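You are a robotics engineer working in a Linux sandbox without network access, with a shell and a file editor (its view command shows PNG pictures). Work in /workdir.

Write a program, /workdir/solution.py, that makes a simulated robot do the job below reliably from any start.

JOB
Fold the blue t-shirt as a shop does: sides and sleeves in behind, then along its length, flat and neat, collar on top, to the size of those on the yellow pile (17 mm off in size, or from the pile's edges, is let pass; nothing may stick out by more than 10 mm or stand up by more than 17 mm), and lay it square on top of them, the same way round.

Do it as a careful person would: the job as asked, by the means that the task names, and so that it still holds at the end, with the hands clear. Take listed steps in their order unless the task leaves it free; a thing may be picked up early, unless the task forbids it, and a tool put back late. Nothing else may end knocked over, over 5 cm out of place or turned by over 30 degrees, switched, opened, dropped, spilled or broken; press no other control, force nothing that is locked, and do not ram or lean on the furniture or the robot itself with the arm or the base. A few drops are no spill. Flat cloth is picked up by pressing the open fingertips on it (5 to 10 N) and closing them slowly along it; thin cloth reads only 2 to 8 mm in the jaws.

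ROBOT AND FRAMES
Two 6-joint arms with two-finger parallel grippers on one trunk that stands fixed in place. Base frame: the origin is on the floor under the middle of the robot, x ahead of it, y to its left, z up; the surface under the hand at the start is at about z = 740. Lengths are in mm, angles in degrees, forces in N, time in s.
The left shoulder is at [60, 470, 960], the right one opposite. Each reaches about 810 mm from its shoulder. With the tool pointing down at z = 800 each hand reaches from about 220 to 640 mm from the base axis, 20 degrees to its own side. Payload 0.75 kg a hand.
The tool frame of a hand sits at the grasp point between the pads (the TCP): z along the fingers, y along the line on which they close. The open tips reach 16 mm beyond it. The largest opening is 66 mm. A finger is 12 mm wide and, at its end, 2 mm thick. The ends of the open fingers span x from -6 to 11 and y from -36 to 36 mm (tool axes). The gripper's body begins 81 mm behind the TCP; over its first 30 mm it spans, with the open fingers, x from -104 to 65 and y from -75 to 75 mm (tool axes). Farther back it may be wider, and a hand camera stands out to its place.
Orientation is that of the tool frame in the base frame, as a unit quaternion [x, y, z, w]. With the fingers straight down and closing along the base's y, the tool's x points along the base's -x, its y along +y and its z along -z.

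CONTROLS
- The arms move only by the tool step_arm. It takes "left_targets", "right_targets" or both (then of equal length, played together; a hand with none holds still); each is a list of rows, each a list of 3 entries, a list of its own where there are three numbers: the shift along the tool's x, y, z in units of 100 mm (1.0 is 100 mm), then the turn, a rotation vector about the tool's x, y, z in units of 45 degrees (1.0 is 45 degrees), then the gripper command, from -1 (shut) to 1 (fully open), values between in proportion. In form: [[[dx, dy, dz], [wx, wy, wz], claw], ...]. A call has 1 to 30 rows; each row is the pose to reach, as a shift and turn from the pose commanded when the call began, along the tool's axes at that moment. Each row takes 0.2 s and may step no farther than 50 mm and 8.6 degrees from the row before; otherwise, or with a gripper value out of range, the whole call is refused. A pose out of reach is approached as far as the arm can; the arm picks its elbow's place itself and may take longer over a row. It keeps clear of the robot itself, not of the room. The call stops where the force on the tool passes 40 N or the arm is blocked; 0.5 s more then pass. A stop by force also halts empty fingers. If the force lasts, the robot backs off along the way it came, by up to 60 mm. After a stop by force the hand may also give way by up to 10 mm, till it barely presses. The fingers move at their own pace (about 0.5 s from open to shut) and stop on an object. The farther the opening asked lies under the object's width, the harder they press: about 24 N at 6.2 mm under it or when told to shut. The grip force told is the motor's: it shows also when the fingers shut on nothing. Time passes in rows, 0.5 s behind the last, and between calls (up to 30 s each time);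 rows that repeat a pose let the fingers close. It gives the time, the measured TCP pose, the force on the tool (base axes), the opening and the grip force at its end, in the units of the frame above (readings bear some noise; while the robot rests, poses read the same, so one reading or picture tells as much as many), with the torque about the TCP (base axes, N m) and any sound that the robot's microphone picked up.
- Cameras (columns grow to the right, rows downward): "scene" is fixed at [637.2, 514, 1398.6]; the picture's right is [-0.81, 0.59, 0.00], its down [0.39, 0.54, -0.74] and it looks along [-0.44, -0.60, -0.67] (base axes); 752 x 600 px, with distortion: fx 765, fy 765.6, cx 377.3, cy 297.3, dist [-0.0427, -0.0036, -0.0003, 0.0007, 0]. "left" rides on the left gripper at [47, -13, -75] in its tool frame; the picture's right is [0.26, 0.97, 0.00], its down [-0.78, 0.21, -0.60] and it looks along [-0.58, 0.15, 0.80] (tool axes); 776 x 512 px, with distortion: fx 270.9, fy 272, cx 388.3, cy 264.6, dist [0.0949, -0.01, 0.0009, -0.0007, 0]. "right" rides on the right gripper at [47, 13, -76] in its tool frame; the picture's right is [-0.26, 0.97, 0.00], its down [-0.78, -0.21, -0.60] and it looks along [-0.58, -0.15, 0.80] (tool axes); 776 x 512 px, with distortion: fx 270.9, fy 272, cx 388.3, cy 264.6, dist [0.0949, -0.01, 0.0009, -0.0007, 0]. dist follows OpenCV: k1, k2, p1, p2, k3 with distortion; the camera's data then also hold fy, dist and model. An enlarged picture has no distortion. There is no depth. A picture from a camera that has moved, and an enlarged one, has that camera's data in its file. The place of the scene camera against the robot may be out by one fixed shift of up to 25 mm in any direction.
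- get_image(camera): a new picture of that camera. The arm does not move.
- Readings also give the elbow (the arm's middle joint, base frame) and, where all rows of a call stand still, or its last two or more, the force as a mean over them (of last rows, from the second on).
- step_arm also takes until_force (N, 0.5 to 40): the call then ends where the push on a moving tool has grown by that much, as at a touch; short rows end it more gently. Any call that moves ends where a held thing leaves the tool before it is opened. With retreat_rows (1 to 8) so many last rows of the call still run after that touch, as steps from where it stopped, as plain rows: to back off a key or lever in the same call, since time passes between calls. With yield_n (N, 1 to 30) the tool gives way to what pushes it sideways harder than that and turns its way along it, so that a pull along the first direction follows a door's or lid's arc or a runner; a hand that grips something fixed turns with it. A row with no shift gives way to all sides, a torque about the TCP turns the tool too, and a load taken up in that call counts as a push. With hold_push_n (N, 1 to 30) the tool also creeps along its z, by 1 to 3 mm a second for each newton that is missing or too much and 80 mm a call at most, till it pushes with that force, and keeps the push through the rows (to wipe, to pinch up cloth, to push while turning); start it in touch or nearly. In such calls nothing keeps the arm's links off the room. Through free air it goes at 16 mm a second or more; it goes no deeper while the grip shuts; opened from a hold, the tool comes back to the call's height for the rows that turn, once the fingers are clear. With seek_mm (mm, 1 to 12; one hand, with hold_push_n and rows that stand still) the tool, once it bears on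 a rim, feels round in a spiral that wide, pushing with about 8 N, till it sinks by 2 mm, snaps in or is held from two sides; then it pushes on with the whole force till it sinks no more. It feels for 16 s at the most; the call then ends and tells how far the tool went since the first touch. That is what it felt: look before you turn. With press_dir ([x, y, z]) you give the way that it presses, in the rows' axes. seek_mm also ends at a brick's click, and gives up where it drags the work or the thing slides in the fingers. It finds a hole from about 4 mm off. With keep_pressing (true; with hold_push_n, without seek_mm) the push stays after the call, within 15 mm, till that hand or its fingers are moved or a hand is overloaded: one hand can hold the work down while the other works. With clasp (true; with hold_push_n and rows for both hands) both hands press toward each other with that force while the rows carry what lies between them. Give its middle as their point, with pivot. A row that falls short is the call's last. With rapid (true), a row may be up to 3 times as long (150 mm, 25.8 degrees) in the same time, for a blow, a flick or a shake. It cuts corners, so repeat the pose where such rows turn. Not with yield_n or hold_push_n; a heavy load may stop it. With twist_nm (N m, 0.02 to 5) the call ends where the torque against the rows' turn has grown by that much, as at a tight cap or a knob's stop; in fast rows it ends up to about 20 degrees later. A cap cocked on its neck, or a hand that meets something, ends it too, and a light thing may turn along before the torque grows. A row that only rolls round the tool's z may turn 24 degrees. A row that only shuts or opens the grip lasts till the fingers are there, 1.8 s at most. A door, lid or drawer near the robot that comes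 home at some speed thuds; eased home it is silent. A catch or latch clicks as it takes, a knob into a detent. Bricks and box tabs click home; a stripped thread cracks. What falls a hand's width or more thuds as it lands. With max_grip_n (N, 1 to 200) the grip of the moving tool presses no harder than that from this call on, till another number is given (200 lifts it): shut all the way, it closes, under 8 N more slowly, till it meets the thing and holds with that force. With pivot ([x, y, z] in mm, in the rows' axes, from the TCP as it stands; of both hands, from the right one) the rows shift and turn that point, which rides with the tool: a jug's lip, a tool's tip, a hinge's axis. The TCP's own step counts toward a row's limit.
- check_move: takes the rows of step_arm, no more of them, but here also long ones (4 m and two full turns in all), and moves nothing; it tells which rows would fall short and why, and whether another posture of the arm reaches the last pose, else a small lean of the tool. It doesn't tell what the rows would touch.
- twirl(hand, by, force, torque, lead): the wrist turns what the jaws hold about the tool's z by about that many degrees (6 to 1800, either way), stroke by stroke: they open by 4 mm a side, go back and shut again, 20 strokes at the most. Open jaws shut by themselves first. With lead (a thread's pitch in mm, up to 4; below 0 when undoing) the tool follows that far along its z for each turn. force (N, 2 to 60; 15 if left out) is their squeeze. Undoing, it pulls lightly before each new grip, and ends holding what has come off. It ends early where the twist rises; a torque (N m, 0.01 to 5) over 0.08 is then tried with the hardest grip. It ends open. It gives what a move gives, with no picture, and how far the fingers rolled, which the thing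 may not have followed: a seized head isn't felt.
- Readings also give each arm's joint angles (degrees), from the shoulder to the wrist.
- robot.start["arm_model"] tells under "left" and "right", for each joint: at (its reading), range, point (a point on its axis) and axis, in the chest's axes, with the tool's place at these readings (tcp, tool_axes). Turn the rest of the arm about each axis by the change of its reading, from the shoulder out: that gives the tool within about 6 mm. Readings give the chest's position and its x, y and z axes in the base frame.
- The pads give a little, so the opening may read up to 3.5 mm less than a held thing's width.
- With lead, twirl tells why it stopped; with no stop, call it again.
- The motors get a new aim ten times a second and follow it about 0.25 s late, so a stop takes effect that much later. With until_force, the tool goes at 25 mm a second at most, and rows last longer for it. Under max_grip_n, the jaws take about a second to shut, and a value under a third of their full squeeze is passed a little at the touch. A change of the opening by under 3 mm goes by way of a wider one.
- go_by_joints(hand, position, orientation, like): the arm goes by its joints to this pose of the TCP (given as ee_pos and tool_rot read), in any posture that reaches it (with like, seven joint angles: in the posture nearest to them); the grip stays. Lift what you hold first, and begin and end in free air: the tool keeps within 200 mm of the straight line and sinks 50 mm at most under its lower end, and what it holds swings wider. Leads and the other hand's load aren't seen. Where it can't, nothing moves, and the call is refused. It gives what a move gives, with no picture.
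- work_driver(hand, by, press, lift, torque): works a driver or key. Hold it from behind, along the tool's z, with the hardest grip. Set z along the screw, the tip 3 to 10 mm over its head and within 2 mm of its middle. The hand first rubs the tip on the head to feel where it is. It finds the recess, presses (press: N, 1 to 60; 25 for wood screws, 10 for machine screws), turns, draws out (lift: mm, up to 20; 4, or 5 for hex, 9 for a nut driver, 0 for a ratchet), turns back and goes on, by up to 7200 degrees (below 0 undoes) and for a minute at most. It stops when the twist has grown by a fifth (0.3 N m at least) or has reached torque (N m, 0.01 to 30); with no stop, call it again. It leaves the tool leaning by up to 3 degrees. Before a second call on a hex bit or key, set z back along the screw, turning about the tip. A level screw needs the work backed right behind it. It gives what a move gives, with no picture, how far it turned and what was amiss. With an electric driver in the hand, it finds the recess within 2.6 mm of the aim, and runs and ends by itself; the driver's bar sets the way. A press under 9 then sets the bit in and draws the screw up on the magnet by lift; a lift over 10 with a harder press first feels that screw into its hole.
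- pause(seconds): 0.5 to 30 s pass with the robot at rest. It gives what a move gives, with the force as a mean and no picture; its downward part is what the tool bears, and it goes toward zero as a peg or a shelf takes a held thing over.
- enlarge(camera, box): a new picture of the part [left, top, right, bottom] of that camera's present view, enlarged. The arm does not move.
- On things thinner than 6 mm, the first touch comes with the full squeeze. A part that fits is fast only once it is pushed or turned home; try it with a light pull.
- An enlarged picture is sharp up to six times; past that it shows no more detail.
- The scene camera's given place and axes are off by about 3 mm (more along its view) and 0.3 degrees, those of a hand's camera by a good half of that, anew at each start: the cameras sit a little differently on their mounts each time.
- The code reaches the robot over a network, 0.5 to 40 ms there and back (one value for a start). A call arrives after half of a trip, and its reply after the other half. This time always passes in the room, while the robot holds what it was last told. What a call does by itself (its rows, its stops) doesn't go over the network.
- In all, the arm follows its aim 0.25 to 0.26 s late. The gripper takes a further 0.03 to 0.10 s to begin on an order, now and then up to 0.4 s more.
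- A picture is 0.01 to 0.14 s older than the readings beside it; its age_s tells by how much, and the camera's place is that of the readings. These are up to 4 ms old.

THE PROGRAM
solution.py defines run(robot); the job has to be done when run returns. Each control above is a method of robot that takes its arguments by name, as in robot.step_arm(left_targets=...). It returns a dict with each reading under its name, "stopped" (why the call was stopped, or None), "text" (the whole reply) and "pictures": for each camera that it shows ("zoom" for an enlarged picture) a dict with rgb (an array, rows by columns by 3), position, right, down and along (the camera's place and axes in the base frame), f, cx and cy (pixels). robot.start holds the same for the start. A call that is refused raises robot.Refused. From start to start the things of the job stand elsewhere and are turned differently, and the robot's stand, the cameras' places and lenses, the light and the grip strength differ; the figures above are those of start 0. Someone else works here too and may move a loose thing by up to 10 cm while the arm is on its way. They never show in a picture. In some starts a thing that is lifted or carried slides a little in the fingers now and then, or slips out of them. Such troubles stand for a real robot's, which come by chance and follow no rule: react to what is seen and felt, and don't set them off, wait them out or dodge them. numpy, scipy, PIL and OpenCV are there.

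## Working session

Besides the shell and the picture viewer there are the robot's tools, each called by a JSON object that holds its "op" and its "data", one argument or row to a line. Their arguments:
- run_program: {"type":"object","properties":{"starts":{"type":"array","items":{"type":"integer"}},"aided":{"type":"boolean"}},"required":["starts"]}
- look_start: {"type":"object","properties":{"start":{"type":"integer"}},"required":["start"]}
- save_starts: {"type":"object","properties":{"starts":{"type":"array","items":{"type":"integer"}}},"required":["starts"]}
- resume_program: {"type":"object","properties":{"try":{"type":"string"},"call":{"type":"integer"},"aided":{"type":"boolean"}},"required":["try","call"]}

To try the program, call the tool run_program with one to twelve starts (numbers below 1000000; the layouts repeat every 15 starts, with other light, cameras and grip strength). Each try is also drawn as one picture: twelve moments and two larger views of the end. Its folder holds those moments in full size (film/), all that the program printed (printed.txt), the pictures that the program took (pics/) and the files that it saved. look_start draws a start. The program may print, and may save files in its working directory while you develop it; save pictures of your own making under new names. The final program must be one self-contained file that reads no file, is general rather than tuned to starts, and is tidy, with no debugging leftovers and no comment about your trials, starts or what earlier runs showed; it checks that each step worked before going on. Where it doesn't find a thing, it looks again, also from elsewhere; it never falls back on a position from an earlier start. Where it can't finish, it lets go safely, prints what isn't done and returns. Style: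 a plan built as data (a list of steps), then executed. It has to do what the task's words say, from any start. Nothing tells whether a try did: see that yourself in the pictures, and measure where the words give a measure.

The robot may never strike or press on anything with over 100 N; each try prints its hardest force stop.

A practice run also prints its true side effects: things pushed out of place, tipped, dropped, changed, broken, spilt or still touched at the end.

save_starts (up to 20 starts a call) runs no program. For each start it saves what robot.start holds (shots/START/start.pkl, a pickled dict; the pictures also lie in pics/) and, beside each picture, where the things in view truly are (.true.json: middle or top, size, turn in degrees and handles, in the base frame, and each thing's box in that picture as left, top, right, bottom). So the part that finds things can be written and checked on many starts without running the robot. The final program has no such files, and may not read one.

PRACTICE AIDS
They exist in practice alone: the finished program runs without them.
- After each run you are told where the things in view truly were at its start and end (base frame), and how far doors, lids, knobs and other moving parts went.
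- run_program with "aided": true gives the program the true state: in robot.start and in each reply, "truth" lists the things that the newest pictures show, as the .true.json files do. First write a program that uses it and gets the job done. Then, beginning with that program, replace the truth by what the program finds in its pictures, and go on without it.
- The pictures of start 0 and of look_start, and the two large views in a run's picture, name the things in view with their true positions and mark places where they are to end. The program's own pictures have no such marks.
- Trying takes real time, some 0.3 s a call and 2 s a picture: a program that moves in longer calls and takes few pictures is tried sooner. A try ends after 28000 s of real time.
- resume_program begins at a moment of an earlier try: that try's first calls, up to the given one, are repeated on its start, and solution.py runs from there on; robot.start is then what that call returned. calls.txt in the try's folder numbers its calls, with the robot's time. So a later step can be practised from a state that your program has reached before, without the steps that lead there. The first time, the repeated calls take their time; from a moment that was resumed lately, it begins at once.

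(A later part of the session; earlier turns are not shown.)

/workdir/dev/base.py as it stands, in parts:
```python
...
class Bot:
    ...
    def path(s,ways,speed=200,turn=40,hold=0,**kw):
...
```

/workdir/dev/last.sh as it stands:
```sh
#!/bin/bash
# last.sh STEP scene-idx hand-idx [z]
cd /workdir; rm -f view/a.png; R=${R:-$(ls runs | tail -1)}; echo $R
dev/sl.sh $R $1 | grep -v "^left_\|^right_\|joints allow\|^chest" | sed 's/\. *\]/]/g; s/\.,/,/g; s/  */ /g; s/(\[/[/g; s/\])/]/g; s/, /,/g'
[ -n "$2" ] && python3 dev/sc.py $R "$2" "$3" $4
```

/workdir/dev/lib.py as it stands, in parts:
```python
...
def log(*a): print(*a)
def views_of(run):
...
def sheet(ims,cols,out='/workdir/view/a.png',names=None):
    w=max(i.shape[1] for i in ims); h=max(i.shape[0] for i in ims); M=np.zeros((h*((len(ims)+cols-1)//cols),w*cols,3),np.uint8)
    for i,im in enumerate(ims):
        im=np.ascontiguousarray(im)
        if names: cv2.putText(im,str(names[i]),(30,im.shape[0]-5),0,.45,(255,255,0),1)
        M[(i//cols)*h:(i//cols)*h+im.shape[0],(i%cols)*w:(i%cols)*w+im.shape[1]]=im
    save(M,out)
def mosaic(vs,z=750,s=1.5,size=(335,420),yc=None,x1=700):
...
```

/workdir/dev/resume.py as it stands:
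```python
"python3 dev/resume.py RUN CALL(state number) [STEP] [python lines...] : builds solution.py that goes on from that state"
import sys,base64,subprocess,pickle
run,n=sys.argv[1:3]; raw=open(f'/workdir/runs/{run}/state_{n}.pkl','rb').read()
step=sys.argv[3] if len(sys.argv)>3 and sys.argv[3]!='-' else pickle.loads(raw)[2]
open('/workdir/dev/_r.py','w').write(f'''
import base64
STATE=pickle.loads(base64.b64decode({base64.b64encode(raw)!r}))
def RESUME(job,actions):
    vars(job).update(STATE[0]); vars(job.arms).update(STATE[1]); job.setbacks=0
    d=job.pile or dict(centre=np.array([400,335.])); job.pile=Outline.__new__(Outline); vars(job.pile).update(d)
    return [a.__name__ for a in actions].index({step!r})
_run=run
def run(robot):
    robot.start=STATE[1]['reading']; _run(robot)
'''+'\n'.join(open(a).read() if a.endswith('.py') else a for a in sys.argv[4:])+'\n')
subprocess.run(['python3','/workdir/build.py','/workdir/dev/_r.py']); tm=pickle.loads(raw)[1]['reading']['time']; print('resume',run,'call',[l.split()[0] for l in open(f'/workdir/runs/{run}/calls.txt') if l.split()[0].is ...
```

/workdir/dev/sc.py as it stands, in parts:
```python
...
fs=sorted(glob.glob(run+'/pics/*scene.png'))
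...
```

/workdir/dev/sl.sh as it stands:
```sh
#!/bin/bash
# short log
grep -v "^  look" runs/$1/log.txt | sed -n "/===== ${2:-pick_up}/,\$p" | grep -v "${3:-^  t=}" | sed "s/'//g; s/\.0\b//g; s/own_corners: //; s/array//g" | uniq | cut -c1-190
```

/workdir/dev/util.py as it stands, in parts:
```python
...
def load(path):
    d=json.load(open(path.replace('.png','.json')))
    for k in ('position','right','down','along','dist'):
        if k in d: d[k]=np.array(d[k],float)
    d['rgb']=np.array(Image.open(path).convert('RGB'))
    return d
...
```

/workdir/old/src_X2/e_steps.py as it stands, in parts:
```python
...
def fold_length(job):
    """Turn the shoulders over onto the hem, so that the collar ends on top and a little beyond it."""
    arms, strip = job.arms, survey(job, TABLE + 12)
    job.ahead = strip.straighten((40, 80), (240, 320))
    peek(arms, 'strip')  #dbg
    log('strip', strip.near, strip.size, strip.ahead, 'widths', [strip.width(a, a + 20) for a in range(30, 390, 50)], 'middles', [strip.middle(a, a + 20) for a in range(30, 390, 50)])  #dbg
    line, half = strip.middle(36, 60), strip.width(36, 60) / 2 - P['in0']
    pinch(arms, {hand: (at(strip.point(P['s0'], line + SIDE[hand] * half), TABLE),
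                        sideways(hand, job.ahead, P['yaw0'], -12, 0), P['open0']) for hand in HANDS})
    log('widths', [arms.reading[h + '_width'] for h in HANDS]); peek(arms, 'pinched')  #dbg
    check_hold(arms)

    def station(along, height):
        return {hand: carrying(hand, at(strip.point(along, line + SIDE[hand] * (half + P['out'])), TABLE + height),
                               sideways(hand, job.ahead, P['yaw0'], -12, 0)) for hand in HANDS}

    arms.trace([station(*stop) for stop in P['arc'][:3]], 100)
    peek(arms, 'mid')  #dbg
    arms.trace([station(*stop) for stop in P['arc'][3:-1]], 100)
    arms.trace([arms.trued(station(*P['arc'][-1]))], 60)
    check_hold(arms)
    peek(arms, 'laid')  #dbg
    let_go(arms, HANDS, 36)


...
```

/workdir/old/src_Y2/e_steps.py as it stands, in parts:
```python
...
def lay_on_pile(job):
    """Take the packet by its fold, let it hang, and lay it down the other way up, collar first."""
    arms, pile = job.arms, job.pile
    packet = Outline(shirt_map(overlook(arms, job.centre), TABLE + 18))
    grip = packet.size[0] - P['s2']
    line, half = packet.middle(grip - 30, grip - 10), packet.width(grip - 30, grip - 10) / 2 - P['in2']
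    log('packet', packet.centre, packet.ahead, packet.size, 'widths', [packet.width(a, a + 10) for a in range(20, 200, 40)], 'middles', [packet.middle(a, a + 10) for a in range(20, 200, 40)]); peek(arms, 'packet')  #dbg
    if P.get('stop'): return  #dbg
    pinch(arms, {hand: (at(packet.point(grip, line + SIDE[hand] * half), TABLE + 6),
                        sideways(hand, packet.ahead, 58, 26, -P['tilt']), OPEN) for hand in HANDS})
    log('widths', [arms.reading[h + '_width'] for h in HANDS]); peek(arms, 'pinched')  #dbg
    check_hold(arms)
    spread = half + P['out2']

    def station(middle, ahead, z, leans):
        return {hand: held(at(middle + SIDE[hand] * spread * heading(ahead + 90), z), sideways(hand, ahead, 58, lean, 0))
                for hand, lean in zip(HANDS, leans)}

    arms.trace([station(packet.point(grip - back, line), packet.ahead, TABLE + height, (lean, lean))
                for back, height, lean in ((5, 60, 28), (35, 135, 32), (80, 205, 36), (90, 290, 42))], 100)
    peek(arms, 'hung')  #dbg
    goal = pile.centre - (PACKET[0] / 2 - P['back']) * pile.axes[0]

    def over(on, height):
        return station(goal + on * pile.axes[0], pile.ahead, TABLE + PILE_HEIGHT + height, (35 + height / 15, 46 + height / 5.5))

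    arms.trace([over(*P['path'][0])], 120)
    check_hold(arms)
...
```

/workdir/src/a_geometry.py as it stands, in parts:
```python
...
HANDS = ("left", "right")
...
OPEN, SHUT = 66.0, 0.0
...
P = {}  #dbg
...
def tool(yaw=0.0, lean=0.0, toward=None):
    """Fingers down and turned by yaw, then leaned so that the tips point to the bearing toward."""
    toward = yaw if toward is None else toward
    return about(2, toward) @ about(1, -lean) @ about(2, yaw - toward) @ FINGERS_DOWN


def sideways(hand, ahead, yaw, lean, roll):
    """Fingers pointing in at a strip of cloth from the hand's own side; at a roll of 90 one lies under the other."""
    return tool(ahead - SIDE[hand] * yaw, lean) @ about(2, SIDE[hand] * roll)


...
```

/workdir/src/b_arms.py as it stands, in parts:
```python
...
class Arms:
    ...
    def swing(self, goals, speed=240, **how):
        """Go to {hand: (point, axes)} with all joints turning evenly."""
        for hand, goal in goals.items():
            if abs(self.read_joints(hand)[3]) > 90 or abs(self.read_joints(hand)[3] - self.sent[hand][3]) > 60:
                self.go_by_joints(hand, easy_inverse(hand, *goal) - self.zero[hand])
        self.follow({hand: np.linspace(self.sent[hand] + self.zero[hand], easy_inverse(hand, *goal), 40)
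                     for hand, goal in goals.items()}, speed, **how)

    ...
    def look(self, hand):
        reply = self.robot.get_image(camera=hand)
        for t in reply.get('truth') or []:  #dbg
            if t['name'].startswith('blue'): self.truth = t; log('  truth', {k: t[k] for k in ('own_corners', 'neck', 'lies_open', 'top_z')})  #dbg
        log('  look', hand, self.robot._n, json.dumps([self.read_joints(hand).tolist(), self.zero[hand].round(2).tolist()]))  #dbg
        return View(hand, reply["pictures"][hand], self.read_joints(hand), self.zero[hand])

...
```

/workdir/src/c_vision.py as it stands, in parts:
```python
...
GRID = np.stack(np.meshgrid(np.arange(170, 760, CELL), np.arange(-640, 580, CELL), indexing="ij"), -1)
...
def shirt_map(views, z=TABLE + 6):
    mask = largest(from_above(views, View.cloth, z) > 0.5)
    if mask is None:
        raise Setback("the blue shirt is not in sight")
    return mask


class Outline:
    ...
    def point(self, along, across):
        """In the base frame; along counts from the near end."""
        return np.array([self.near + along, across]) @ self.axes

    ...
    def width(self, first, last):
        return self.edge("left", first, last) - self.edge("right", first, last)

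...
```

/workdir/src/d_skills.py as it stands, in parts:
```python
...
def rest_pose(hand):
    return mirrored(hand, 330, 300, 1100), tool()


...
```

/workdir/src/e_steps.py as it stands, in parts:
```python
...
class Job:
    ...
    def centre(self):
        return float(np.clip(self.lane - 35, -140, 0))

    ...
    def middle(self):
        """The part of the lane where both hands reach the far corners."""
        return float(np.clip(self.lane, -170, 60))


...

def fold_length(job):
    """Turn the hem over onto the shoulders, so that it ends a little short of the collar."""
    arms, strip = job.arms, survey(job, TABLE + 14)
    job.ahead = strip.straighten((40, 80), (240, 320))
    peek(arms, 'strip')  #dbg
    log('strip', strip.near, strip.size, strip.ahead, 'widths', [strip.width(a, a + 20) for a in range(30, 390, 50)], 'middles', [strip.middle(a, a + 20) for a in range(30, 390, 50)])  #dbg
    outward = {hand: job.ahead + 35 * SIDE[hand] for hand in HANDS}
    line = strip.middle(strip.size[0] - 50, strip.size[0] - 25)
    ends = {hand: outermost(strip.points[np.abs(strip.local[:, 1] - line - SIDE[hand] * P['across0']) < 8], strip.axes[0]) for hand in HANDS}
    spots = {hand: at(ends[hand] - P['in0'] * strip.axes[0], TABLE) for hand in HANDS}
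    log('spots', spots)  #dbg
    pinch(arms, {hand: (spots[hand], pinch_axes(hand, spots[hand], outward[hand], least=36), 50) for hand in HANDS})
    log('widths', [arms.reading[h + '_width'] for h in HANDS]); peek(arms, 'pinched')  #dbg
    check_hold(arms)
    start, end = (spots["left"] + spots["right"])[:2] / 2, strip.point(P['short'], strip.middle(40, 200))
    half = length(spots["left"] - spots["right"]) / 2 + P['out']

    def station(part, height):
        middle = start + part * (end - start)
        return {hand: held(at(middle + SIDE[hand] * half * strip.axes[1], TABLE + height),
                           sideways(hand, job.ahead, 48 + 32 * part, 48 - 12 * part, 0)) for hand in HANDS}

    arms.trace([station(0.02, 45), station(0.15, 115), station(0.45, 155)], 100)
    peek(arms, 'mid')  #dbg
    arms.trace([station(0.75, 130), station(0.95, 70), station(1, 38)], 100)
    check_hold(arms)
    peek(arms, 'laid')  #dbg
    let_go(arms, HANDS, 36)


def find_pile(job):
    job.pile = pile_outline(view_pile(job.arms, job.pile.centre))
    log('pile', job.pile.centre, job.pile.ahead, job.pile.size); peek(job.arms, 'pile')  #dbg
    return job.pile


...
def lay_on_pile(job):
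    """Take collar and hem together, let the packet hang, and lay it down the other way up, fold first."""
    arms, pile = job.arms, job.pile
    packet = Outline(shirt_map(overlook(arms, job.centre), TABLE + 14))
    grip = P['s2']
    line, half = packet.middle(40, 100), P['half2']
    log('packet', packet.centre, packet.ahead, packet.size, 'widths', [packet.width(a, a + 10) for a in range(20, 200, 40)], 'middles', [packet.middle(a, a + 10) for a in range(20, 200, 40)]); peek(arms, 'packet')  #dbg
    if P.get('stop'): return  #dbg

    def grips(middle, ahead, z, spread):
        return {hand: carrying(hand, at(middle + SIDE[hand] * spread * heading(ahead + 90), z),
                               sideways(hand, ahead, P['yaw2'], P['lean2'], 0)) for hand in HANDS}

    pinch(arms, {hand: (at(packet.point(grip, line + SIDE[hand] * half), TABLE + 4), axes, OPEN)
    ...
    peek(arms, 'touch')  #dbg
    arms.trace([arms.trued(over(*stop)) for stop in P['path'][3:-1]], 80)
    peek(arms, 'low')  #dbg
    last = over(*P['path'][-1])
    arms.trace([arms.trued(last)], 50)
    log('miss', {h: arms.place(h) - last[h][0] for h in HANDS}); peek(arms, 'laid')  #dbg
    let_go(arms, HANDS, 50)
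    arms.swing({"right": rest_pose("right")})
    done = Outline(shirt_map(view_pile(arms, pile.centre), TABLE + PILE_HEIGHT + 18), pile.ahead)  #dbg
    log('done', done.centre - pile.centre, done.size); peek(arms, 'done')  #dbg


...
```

View /workdir/view/a.png

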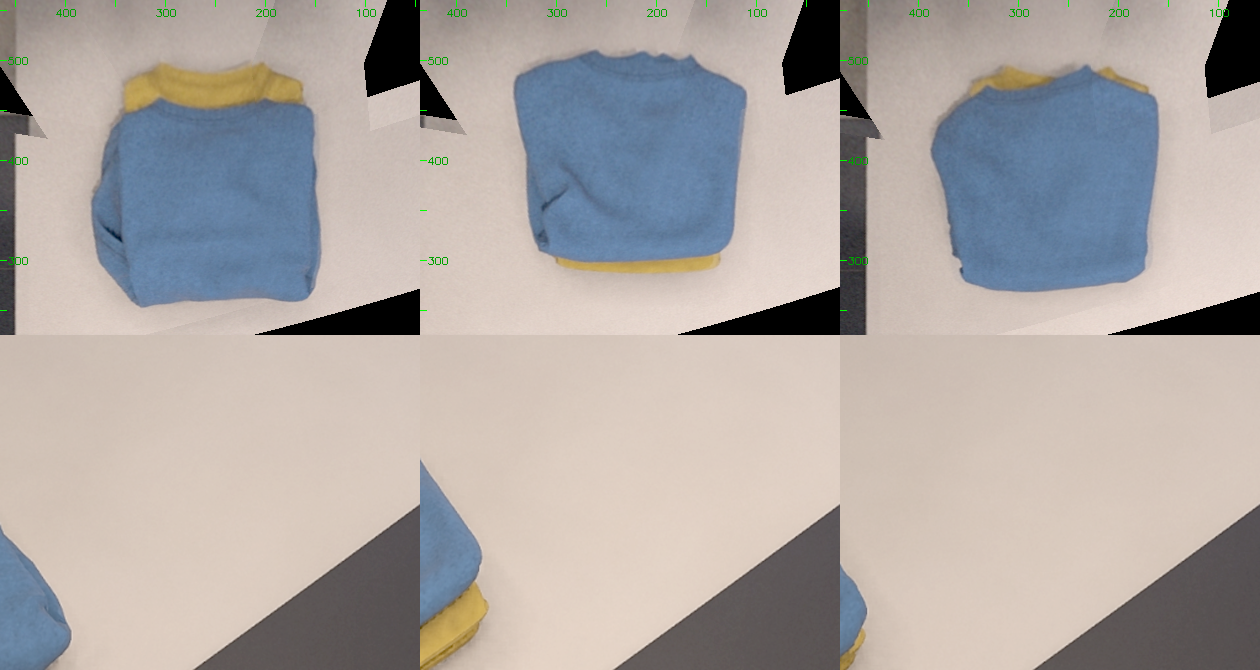

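```bash
cd /workdir; cp old/src_Y2/e_steps.py src/; cat > dev/p.py <<'E'
P.update(lay=[(212,385),(300,350),(450,225),(580,95),(655,8)])
P.update(dx=-8, fold=dict(left=100, right=100))
P['tube'] = [(372, 135, 50, 32, 42, 0), (360, 85, 100, 36, 46, -30), (365, 36, 110, 38, 52, -70), (388, 32, 78, 38, 58, -90), (405, 32, 36, 38, 58, -90)]
P.update(across0=52, in0=20, out=2, short=72, s2=14, in2=22, tilt=25, out2=6, back=45)
P.update(path=[(180,250),(180,215),(155,180),(85,135),(15,72),(0,28)])
STOP_AT=('put_pile_back',)
E
python3 dev/resume.py 078_start7 56 lay_on_pile dev/p.py
```

```text
resume 078_start7 call ['192', '193', '194'] lay_on_pile
```

{"op": "resume_program", "data": {
  "try": "078_start7",
  "call": 194,
  "aided": true
}}

```text
start 7: the program ran to its end; ended at 370 s after 33 calls; force stops 0; side effects: tee pile was pushed out of place; picture: runs/079_start7/film.png
truly, at the start (base frame, mm): blue t-shirt middle [423.0, 50.0, 768.0], its own corners (two of the hem, then the upper outer ends) [[493.0, 16.0, 742.0], [396.0, 16.0, 741.0], [459.0, 129.0, 741.0], [460.0, 83.0, 777.0]], the middle of its top edge [447.0, 87.0, 769.0], 22% lying open; folded yellow t-shirt middle [399.0, 338.0, 771.0], turned -90.0 degrees; folded yellow t-shirt middle [409.0, 341.0, 750.0], turned -93.0 degrees; red tape gun middle [539.0, -306.0, 769.0], turned 10.0 degrees
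truly, at the end (base frame, mm): blue t-shirt middle [356.0, 226.0, 797.0], its own corners (two of the hem, then the upper outer ends) [[444.0, 156.0, 792.0], [468.0, 299.0, 788.0], [413.0, 274.0, 790.0], [362.0, 184.0, 788.0]], the middle of its top edge [461.0, 213.0, 794.0], 27% lying open; folded yellow t-shirt middle [400.0, 232.0, 771.0], turned -90.0 degrees; brown carton left wall middle [345.0, -455.0, 749.0], turned to 2.0 degrees (shut 90.0, open 0.0); brown carton left bottom flap middle [255.0, -455.0, 749.0], turned to 0.0 degrees (shut 90.0, open 0.0); brown carton left top flap middle [435.0, -455.0, 749.0], turned to 0.0 degrees (shut 90.0, open 0.0); folded yellow t-shirt middle [410.0, 233.0, 750.0], turned -93.0 degrees; red tape gun middle [539.0, -306.0, 769.0], turned 10.0 degrees; brown carton middle [345.0, -490.0, 742.0], turned -90.0 degrees; brown carton front bottom flap middle [251.0, -490.0, 742.0], turned to 0.0 degrees (shut 90.0, open 0.0); brown carton front top flap middle [439.0, -490.0, 742.0], turned to 0.0 degrees (shut 90.0, open 0.0)
truly, parts that move: brown carton left wall turns from 90 (shut) to 0 (open) degrees: 2 at the start, 2 to 2 on the way, 2 at the end; brown carton left bottom flap turns from 90 (shut) to 0 (open) degrees: 0 at the start, 0 to 0 on the way, 0 at the end; brown carton left top flap turns from 90 (shut) to 0 (open) degrees: 0 at the start, 0 to 0 on the way, 0 at the end; brown carton front top flap turns from 90 (shut) to 0 (open) degrees: 0 at the start, 0 to 0 on the way, 0 at the end; brown carton front bottom flap turns from 90 (shut) to 0 (open) degrees: 0 at the start, 0 to 0 on the way, 0 at the end; light switch rocker turns from -7 (shut) to 7 (open) degrees: 7 at the start, 7 to 7 on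 the way, 7 at the end
```

```bash
cd /workdir; dev/last.sh lay_on_pile "[2,3,4,6,7]" "[[-2,-1]]" 795 | grep -v truth | cut -c1-220
```

```text
079_start7
===== lay_on_pile call 1 t 323.5
packet [349.4 -25.8] -2 [209.3 188.3] widths [170.1,180,182.3,184.1,180.3] middles [-7.3,-12.8,-12.5,-14,-14.5]
peek packet [[ 295,135,1151],[ 295,-201,1157]] [[[269,-67,767],[289,-2,773],[325,24,752],[363,-51,758]],[264,-13,742],801] [[400,232],-90)]
pinch miss {left: [0.2,0.4,1.3],right: [-2. ,0.2,6]}
widths [7.5,7.7]
peek pinched [[439,33,747],[434,-90,752]] [[[283,-67,766],[301,-9,773],[334,20,754],[374,-57,758]],[269,-16,742],796] [[400,232],-90)]
peek hung [[ 339,41,1012],[ 338,-93,1015]] [[[310,-97,844],[311,44,819],[322,33,890],[305,-66,946]],[334,-31,842],1040] [[400,232],-90)]
peek over [[ 499,289,1020],[ 494,158,1010]] [[[514,177,816],[483,305,815],[496,285,888],[501,199,927]],[537,232,838],1034] [[400,232],-90)]
peek touch [[478,292,951],[470,160,936]] [[[504,178,783],[489,312,784],[459,286,816],[460,201,848]],[518,243,775],966] [[400,232],-90)]
peek low [[337,295,851],[329,160,843]] [[[450,157,794],[472,299,787],[415,276,789],[365,186,788]],[467,218,797],868] [[400,232],-90)]
miss {left: [ 0.6,-5.3,7],right: [-4.4,4.6,10.9]}
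peek laid [[329,300,817],[320,161,821]] [[[443,155,796],[469,298,787],[413,274,790],[362,184,788]],[461,213,799],844] [[400,232],-90)]
done [-28.9 -5.8] [203.9 206.5]
peek done [[ 325,270,1116],[ 331,-302,1076]] [[[444,156,792],[468,299,788],[413,274,790],[362,184,788]],[461,213,794],832] [[400,232],-90)]
===== put_pile_back call 34 t 369.7
```

View /workdir/view/a.png

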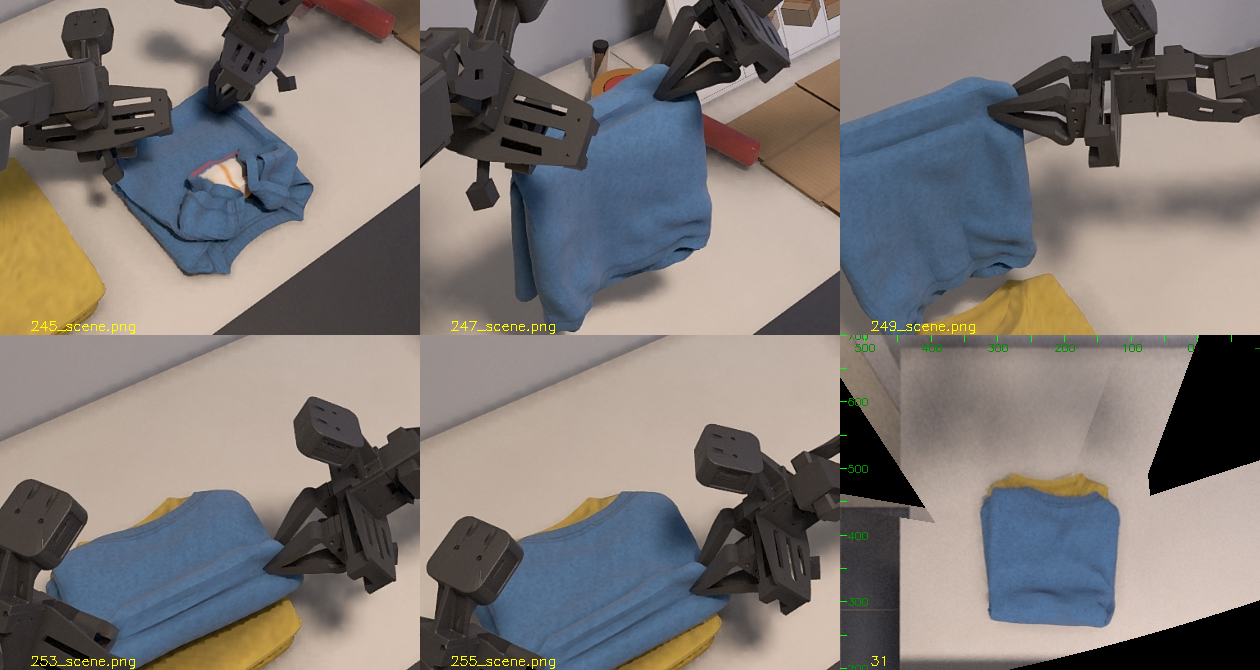

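```bash
cd /workdir; python3 - <<'E'
x=open('old/src_X2/e_steps.py').read(); s=open('src/e_steps.py').read()
s=s[:s.index('def fold_length')]+x[x.index('def fold_length'):x.index('def find_pile')].replace("sideways(hand, job.ahead, P['yaw0'], 0, 0)","sideways(hand, job.ahead, P['yaw0'], -12, 0)")+s[s.index('def find_pile'):]
s=s.replace("""    grip = packet.size[0] - P['s2']
    line, half = packet.middle(grip - 30, grip - 10), packet.width(grip - 30, grip - 10) / 2 - P['in2']""","""    grip = P['s2']
    line, half = packet.middle(24, 44), packet.width(24, 44) / 2 - P['in2']""")
s=s.replace("sideways(hand, packet.ahead, 58, 26, -P['tilt']), OPEN)","sideways(hand, packet.ahead, P['yaw2'], 26, P['tilt']), P['open2'])")
s=s.replace("packet.point(grip - back, line)","packet.point(grip + back, line)").replace("sideways(hand, ahead, 58, lean, 0))\n                for hand, lean in zip(HANDS, leans)}","sideways(hand, ahead, 58, lean, 0))\n                for hand, lean in zip(HANDS, leans)}")
s=s.replace("((5, 60, 28), (35, 135, 32), (80, 205, 36), (90, 290, 42))","((5, 60, 30), (30, 135, 38), (60, 205, 46), (60, 290, 54))")
s=s.replace("    done = Outline","    arms.swing({'right': (np.array([pile.centre[0] - 40, pile.centre[1] - 230, 850]), tool(70, 62))}); arms.look('right'); arms.swing({'right': rest_pose('right')})  #dbg\n    done = Outline")
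open('src/e_steps.py','w').write(s)
E
cat > dev/p.py <<'E'
P.update(lay=[(212,385),(300,350),(450,225),(580,95),(655,8)])
P.update(dx=-8, fold=dict(left=100, right=100))
P['tube'] = [(372, 135, 50, 32, 42, 0), (360, 85, 100, 36, 46, -30), (365, 36, 110, 38, 52, -70), (388, 32, 78, 38, 58, -90), (405, 32, 36, 38, 58, -90)]
P.update(s0=34, in0=16, yaw0=-75, open0=44, out=3, arc=[(40,60),(70,130),(150,190),(240,185),(320,135),(365,75),(385,34)])
P.update(s2=10, in2=24, tilt=20, yaw2=70, open2=46, out2=4, back=32)
P.update(path=[(180,250),(180,215),(155,180),(85,135),(15,72),(0,28)])
STOP_AT=('put_pile_back',)
E
cat > dev/fin.sh <<'E'
#!/bin/bash
# fin.sh STEP scene-idx : log + scene pictures, final top view and side view
cd /workdir; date; R=$(ls runs | tail -1); dev/last.sh $1 | grep -v truth | cut -c1-220
python3 - <<F
import sys; sys.path.insert(0,'/workdir/dev')
from lib import *
run='/workdir/runs/$R'; fs=sorted(glob.glob(run+'/pics/*scene.png')); V=views_of(run)
def crop(im):
    l=np.log(im+6.); m=ndimage.binary_opening(l[...,2]-l[...,0]>.55,iterations=2); r,c=np.nonzero(m)
    if len(r)<50: return cv2.resize(im,(420,335))
    r0=int(np.clip(np.median(r)-170,0,im.shape[0]-335)); c0=int(np.clip(np.median(c)-210,0,im.shape[1]-420)); return im[r0:r0+335,c0:c0+420]
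ims=[crop(load(fs[i])['rgb']) for i in $2 if -len(fs)<=i<len(fs)]
ims.append(mosaic(V[-2:],795,s=1,size=(335,420),x1=int(GRID[shirt_map(V[-2:],795)][:,0].mean()+167)))
im=V[-3].rgb[::-1,::-1]; l=np.log(im+6.); r,c=np.nonzero(ndimage.binary_opening(l[...,2]-l[...,0]>.55,iterations=2))
if len(r)>50:
    r0=int(np.clip(np.median(r)-80,0,512-168)); c0=int(np.clip((c.min()+c.max())/2-115,0,776-230)); ims.append(cv2.resize(im[r0:r0+183,c0:c0+230],(420,335),interpolation=cv2.INTER_CUBIC))
sheet([np.uint8(255*(i/255.)**.7) for i in ims],3)
F
E
chmod +x dev/fin.sh; python3 dev/resume.py 077_start7 38 lay_on_pile dev/p.py
```

```text
resume 077_start7 call ['192', '193', '194'] lay_on_pile
```

```bash
cd /workdir; ls; cat dev/p.py; wc -l src/*.py
```

```text
build.py
dev
old
pics
runs
shots
solution.py
src
start0
view
P.update(lay=[(212,385),(300,350),(450,225),(580,95),(655,8)])
P.update(dx=-8, fold=dict(left=100, right=100))
P['tube'] = [(372, 135, 50, 32, 42, 0), (360, 85, 100, 36, 46, -30), (365, 36, 110, 38, 52, -70), (388, 32, 78, 38, 58, -90), (405, 32, 36, 38, 58, -90)]
P.update(s0=34, in0=16, yaw0=-75, open0=44, out=3, arc=[(40,60),(70,130),(150,190),(240,185),(320,135),(365,75),(385,34)])
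P.update(s2=10, in2=24, tilt=20, yaw2=70, open2=46, out2=4, back=32)
P.update(path=[(180,250),(180,215),(155,180),(85,135),(15,72),(0,28)])
STOP_AT=('put_pile_back',)
  187 src/a_geometry.py
  147 src/b_arms.py
  223 src/c_vision.py
  174 src/d_skills.py
  329 src/e_steps.py
   58 src/f_plan.py
 1118 total
```

{"op": "resume_program", "data": {
  "try": "077_start7",
  "call": 194,
  "aided": true
}}

```text
start 7: the program ran to its end; ended at 400 s after 37 calls; force stops 0; side effects: tee pile was pushed out of place; picture: runs/080_start7/film.png
truly, at the start (base frame, mm): blue t-shirt middle [423.0, 50.0, 768.0], its own corners (two of the hem, then the upper outer ends) [[493.0, 16.0, 742.0], [396.0, 16.0, 741.0], [459.0, 129.0, 741.0], [460.0, 83.0, 777.0]], the middle of its top edge [447.0, 87.0, 769.0], 22% lying open; folded yellow t-shirt middle [399.0, 338.0, 771.0], turned -90.0 degrees; folded yellow t-shirt middle [409.0, 341.0, 750.0], turned -93.0 degrees; red tape gun middle [539.0, -306.0, 769.0], turned 10.0 degrees
truly, at the end (base frame, mm): blue t-shirt middle [387.0, 229.0, 796.0], its own corners (two of the hem, then the upper outer ends) [[469.0, 236.0, 794.0], [476.0, 271.0, 789.0], [435.0, 273.0, 799.0], [388.0, 187.0, 792.0]], the middle of its top edge [488.0, 208.0, 784.0], 28% lying open; folded yellow t-shirt middle [401.0, 227.0, 771.0], turned -91.0 degrees; brown carton left wall middle [345.0, -455.0, 749.0], turned to 2.0 degrees (shut 90.0, open 0.0); brown carton left bottom flap middle [255.0, -455.0, 749.0], turned to 0.0 degrees (shut 90.0, open 0.0); brown carton left top flap middle [435.0, -455.0, 749.0], turned to 0.0 degrees (shut 90.0, open 0.0); folded yellow t-shirt middle [411.0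, 228.0, 750.0], turned -93.0 degrees; red tape gun middle [539.0, -306.0, 769.0], turned 10.0 degrees; brown carton middle [345.0, -490.0, 742.0], turned -90.0 degrees; brown carton front bottom flap middle [251.0, -490.0, 742.0], turned to 0.0 degrees (shut 90.0, open 0.0); brown carton front top flap middle [439.0, -490.0, 742.0], turned to 0.0 degrees (shut 90.0, open 0.0)
truly, parts that move: brown carton left top flap turns from 90 (shut) to 0 (open) degrees: 0 at the start, 0 to 0 on the way, 0 at the end; brown carton front top flap turns from 90 (shut) to 0 (open) degrees: 0 at the start, 0 to 0 on the way, 0 at the end; brown carton left wall turns from 90 (shut) to 0 (open) degrees: 2 at the start, 2 to 2 on the way, 2 at the end; brown carton left bottom flap turns from 90 (shut) to 0 (open) degrees: 0 at the start, 0 to 0 on the way, 0 at the end; brown carton front bottom flap turns from 90 (shut) to 0 (open) degrees: 0 at the start, 0 to 0 on the way, 0 at the end; light switch rocker turns from -7 (shut) to 7 (open) degrees: 7 at the start, 7 to 7 on the way, 7 at the end
```

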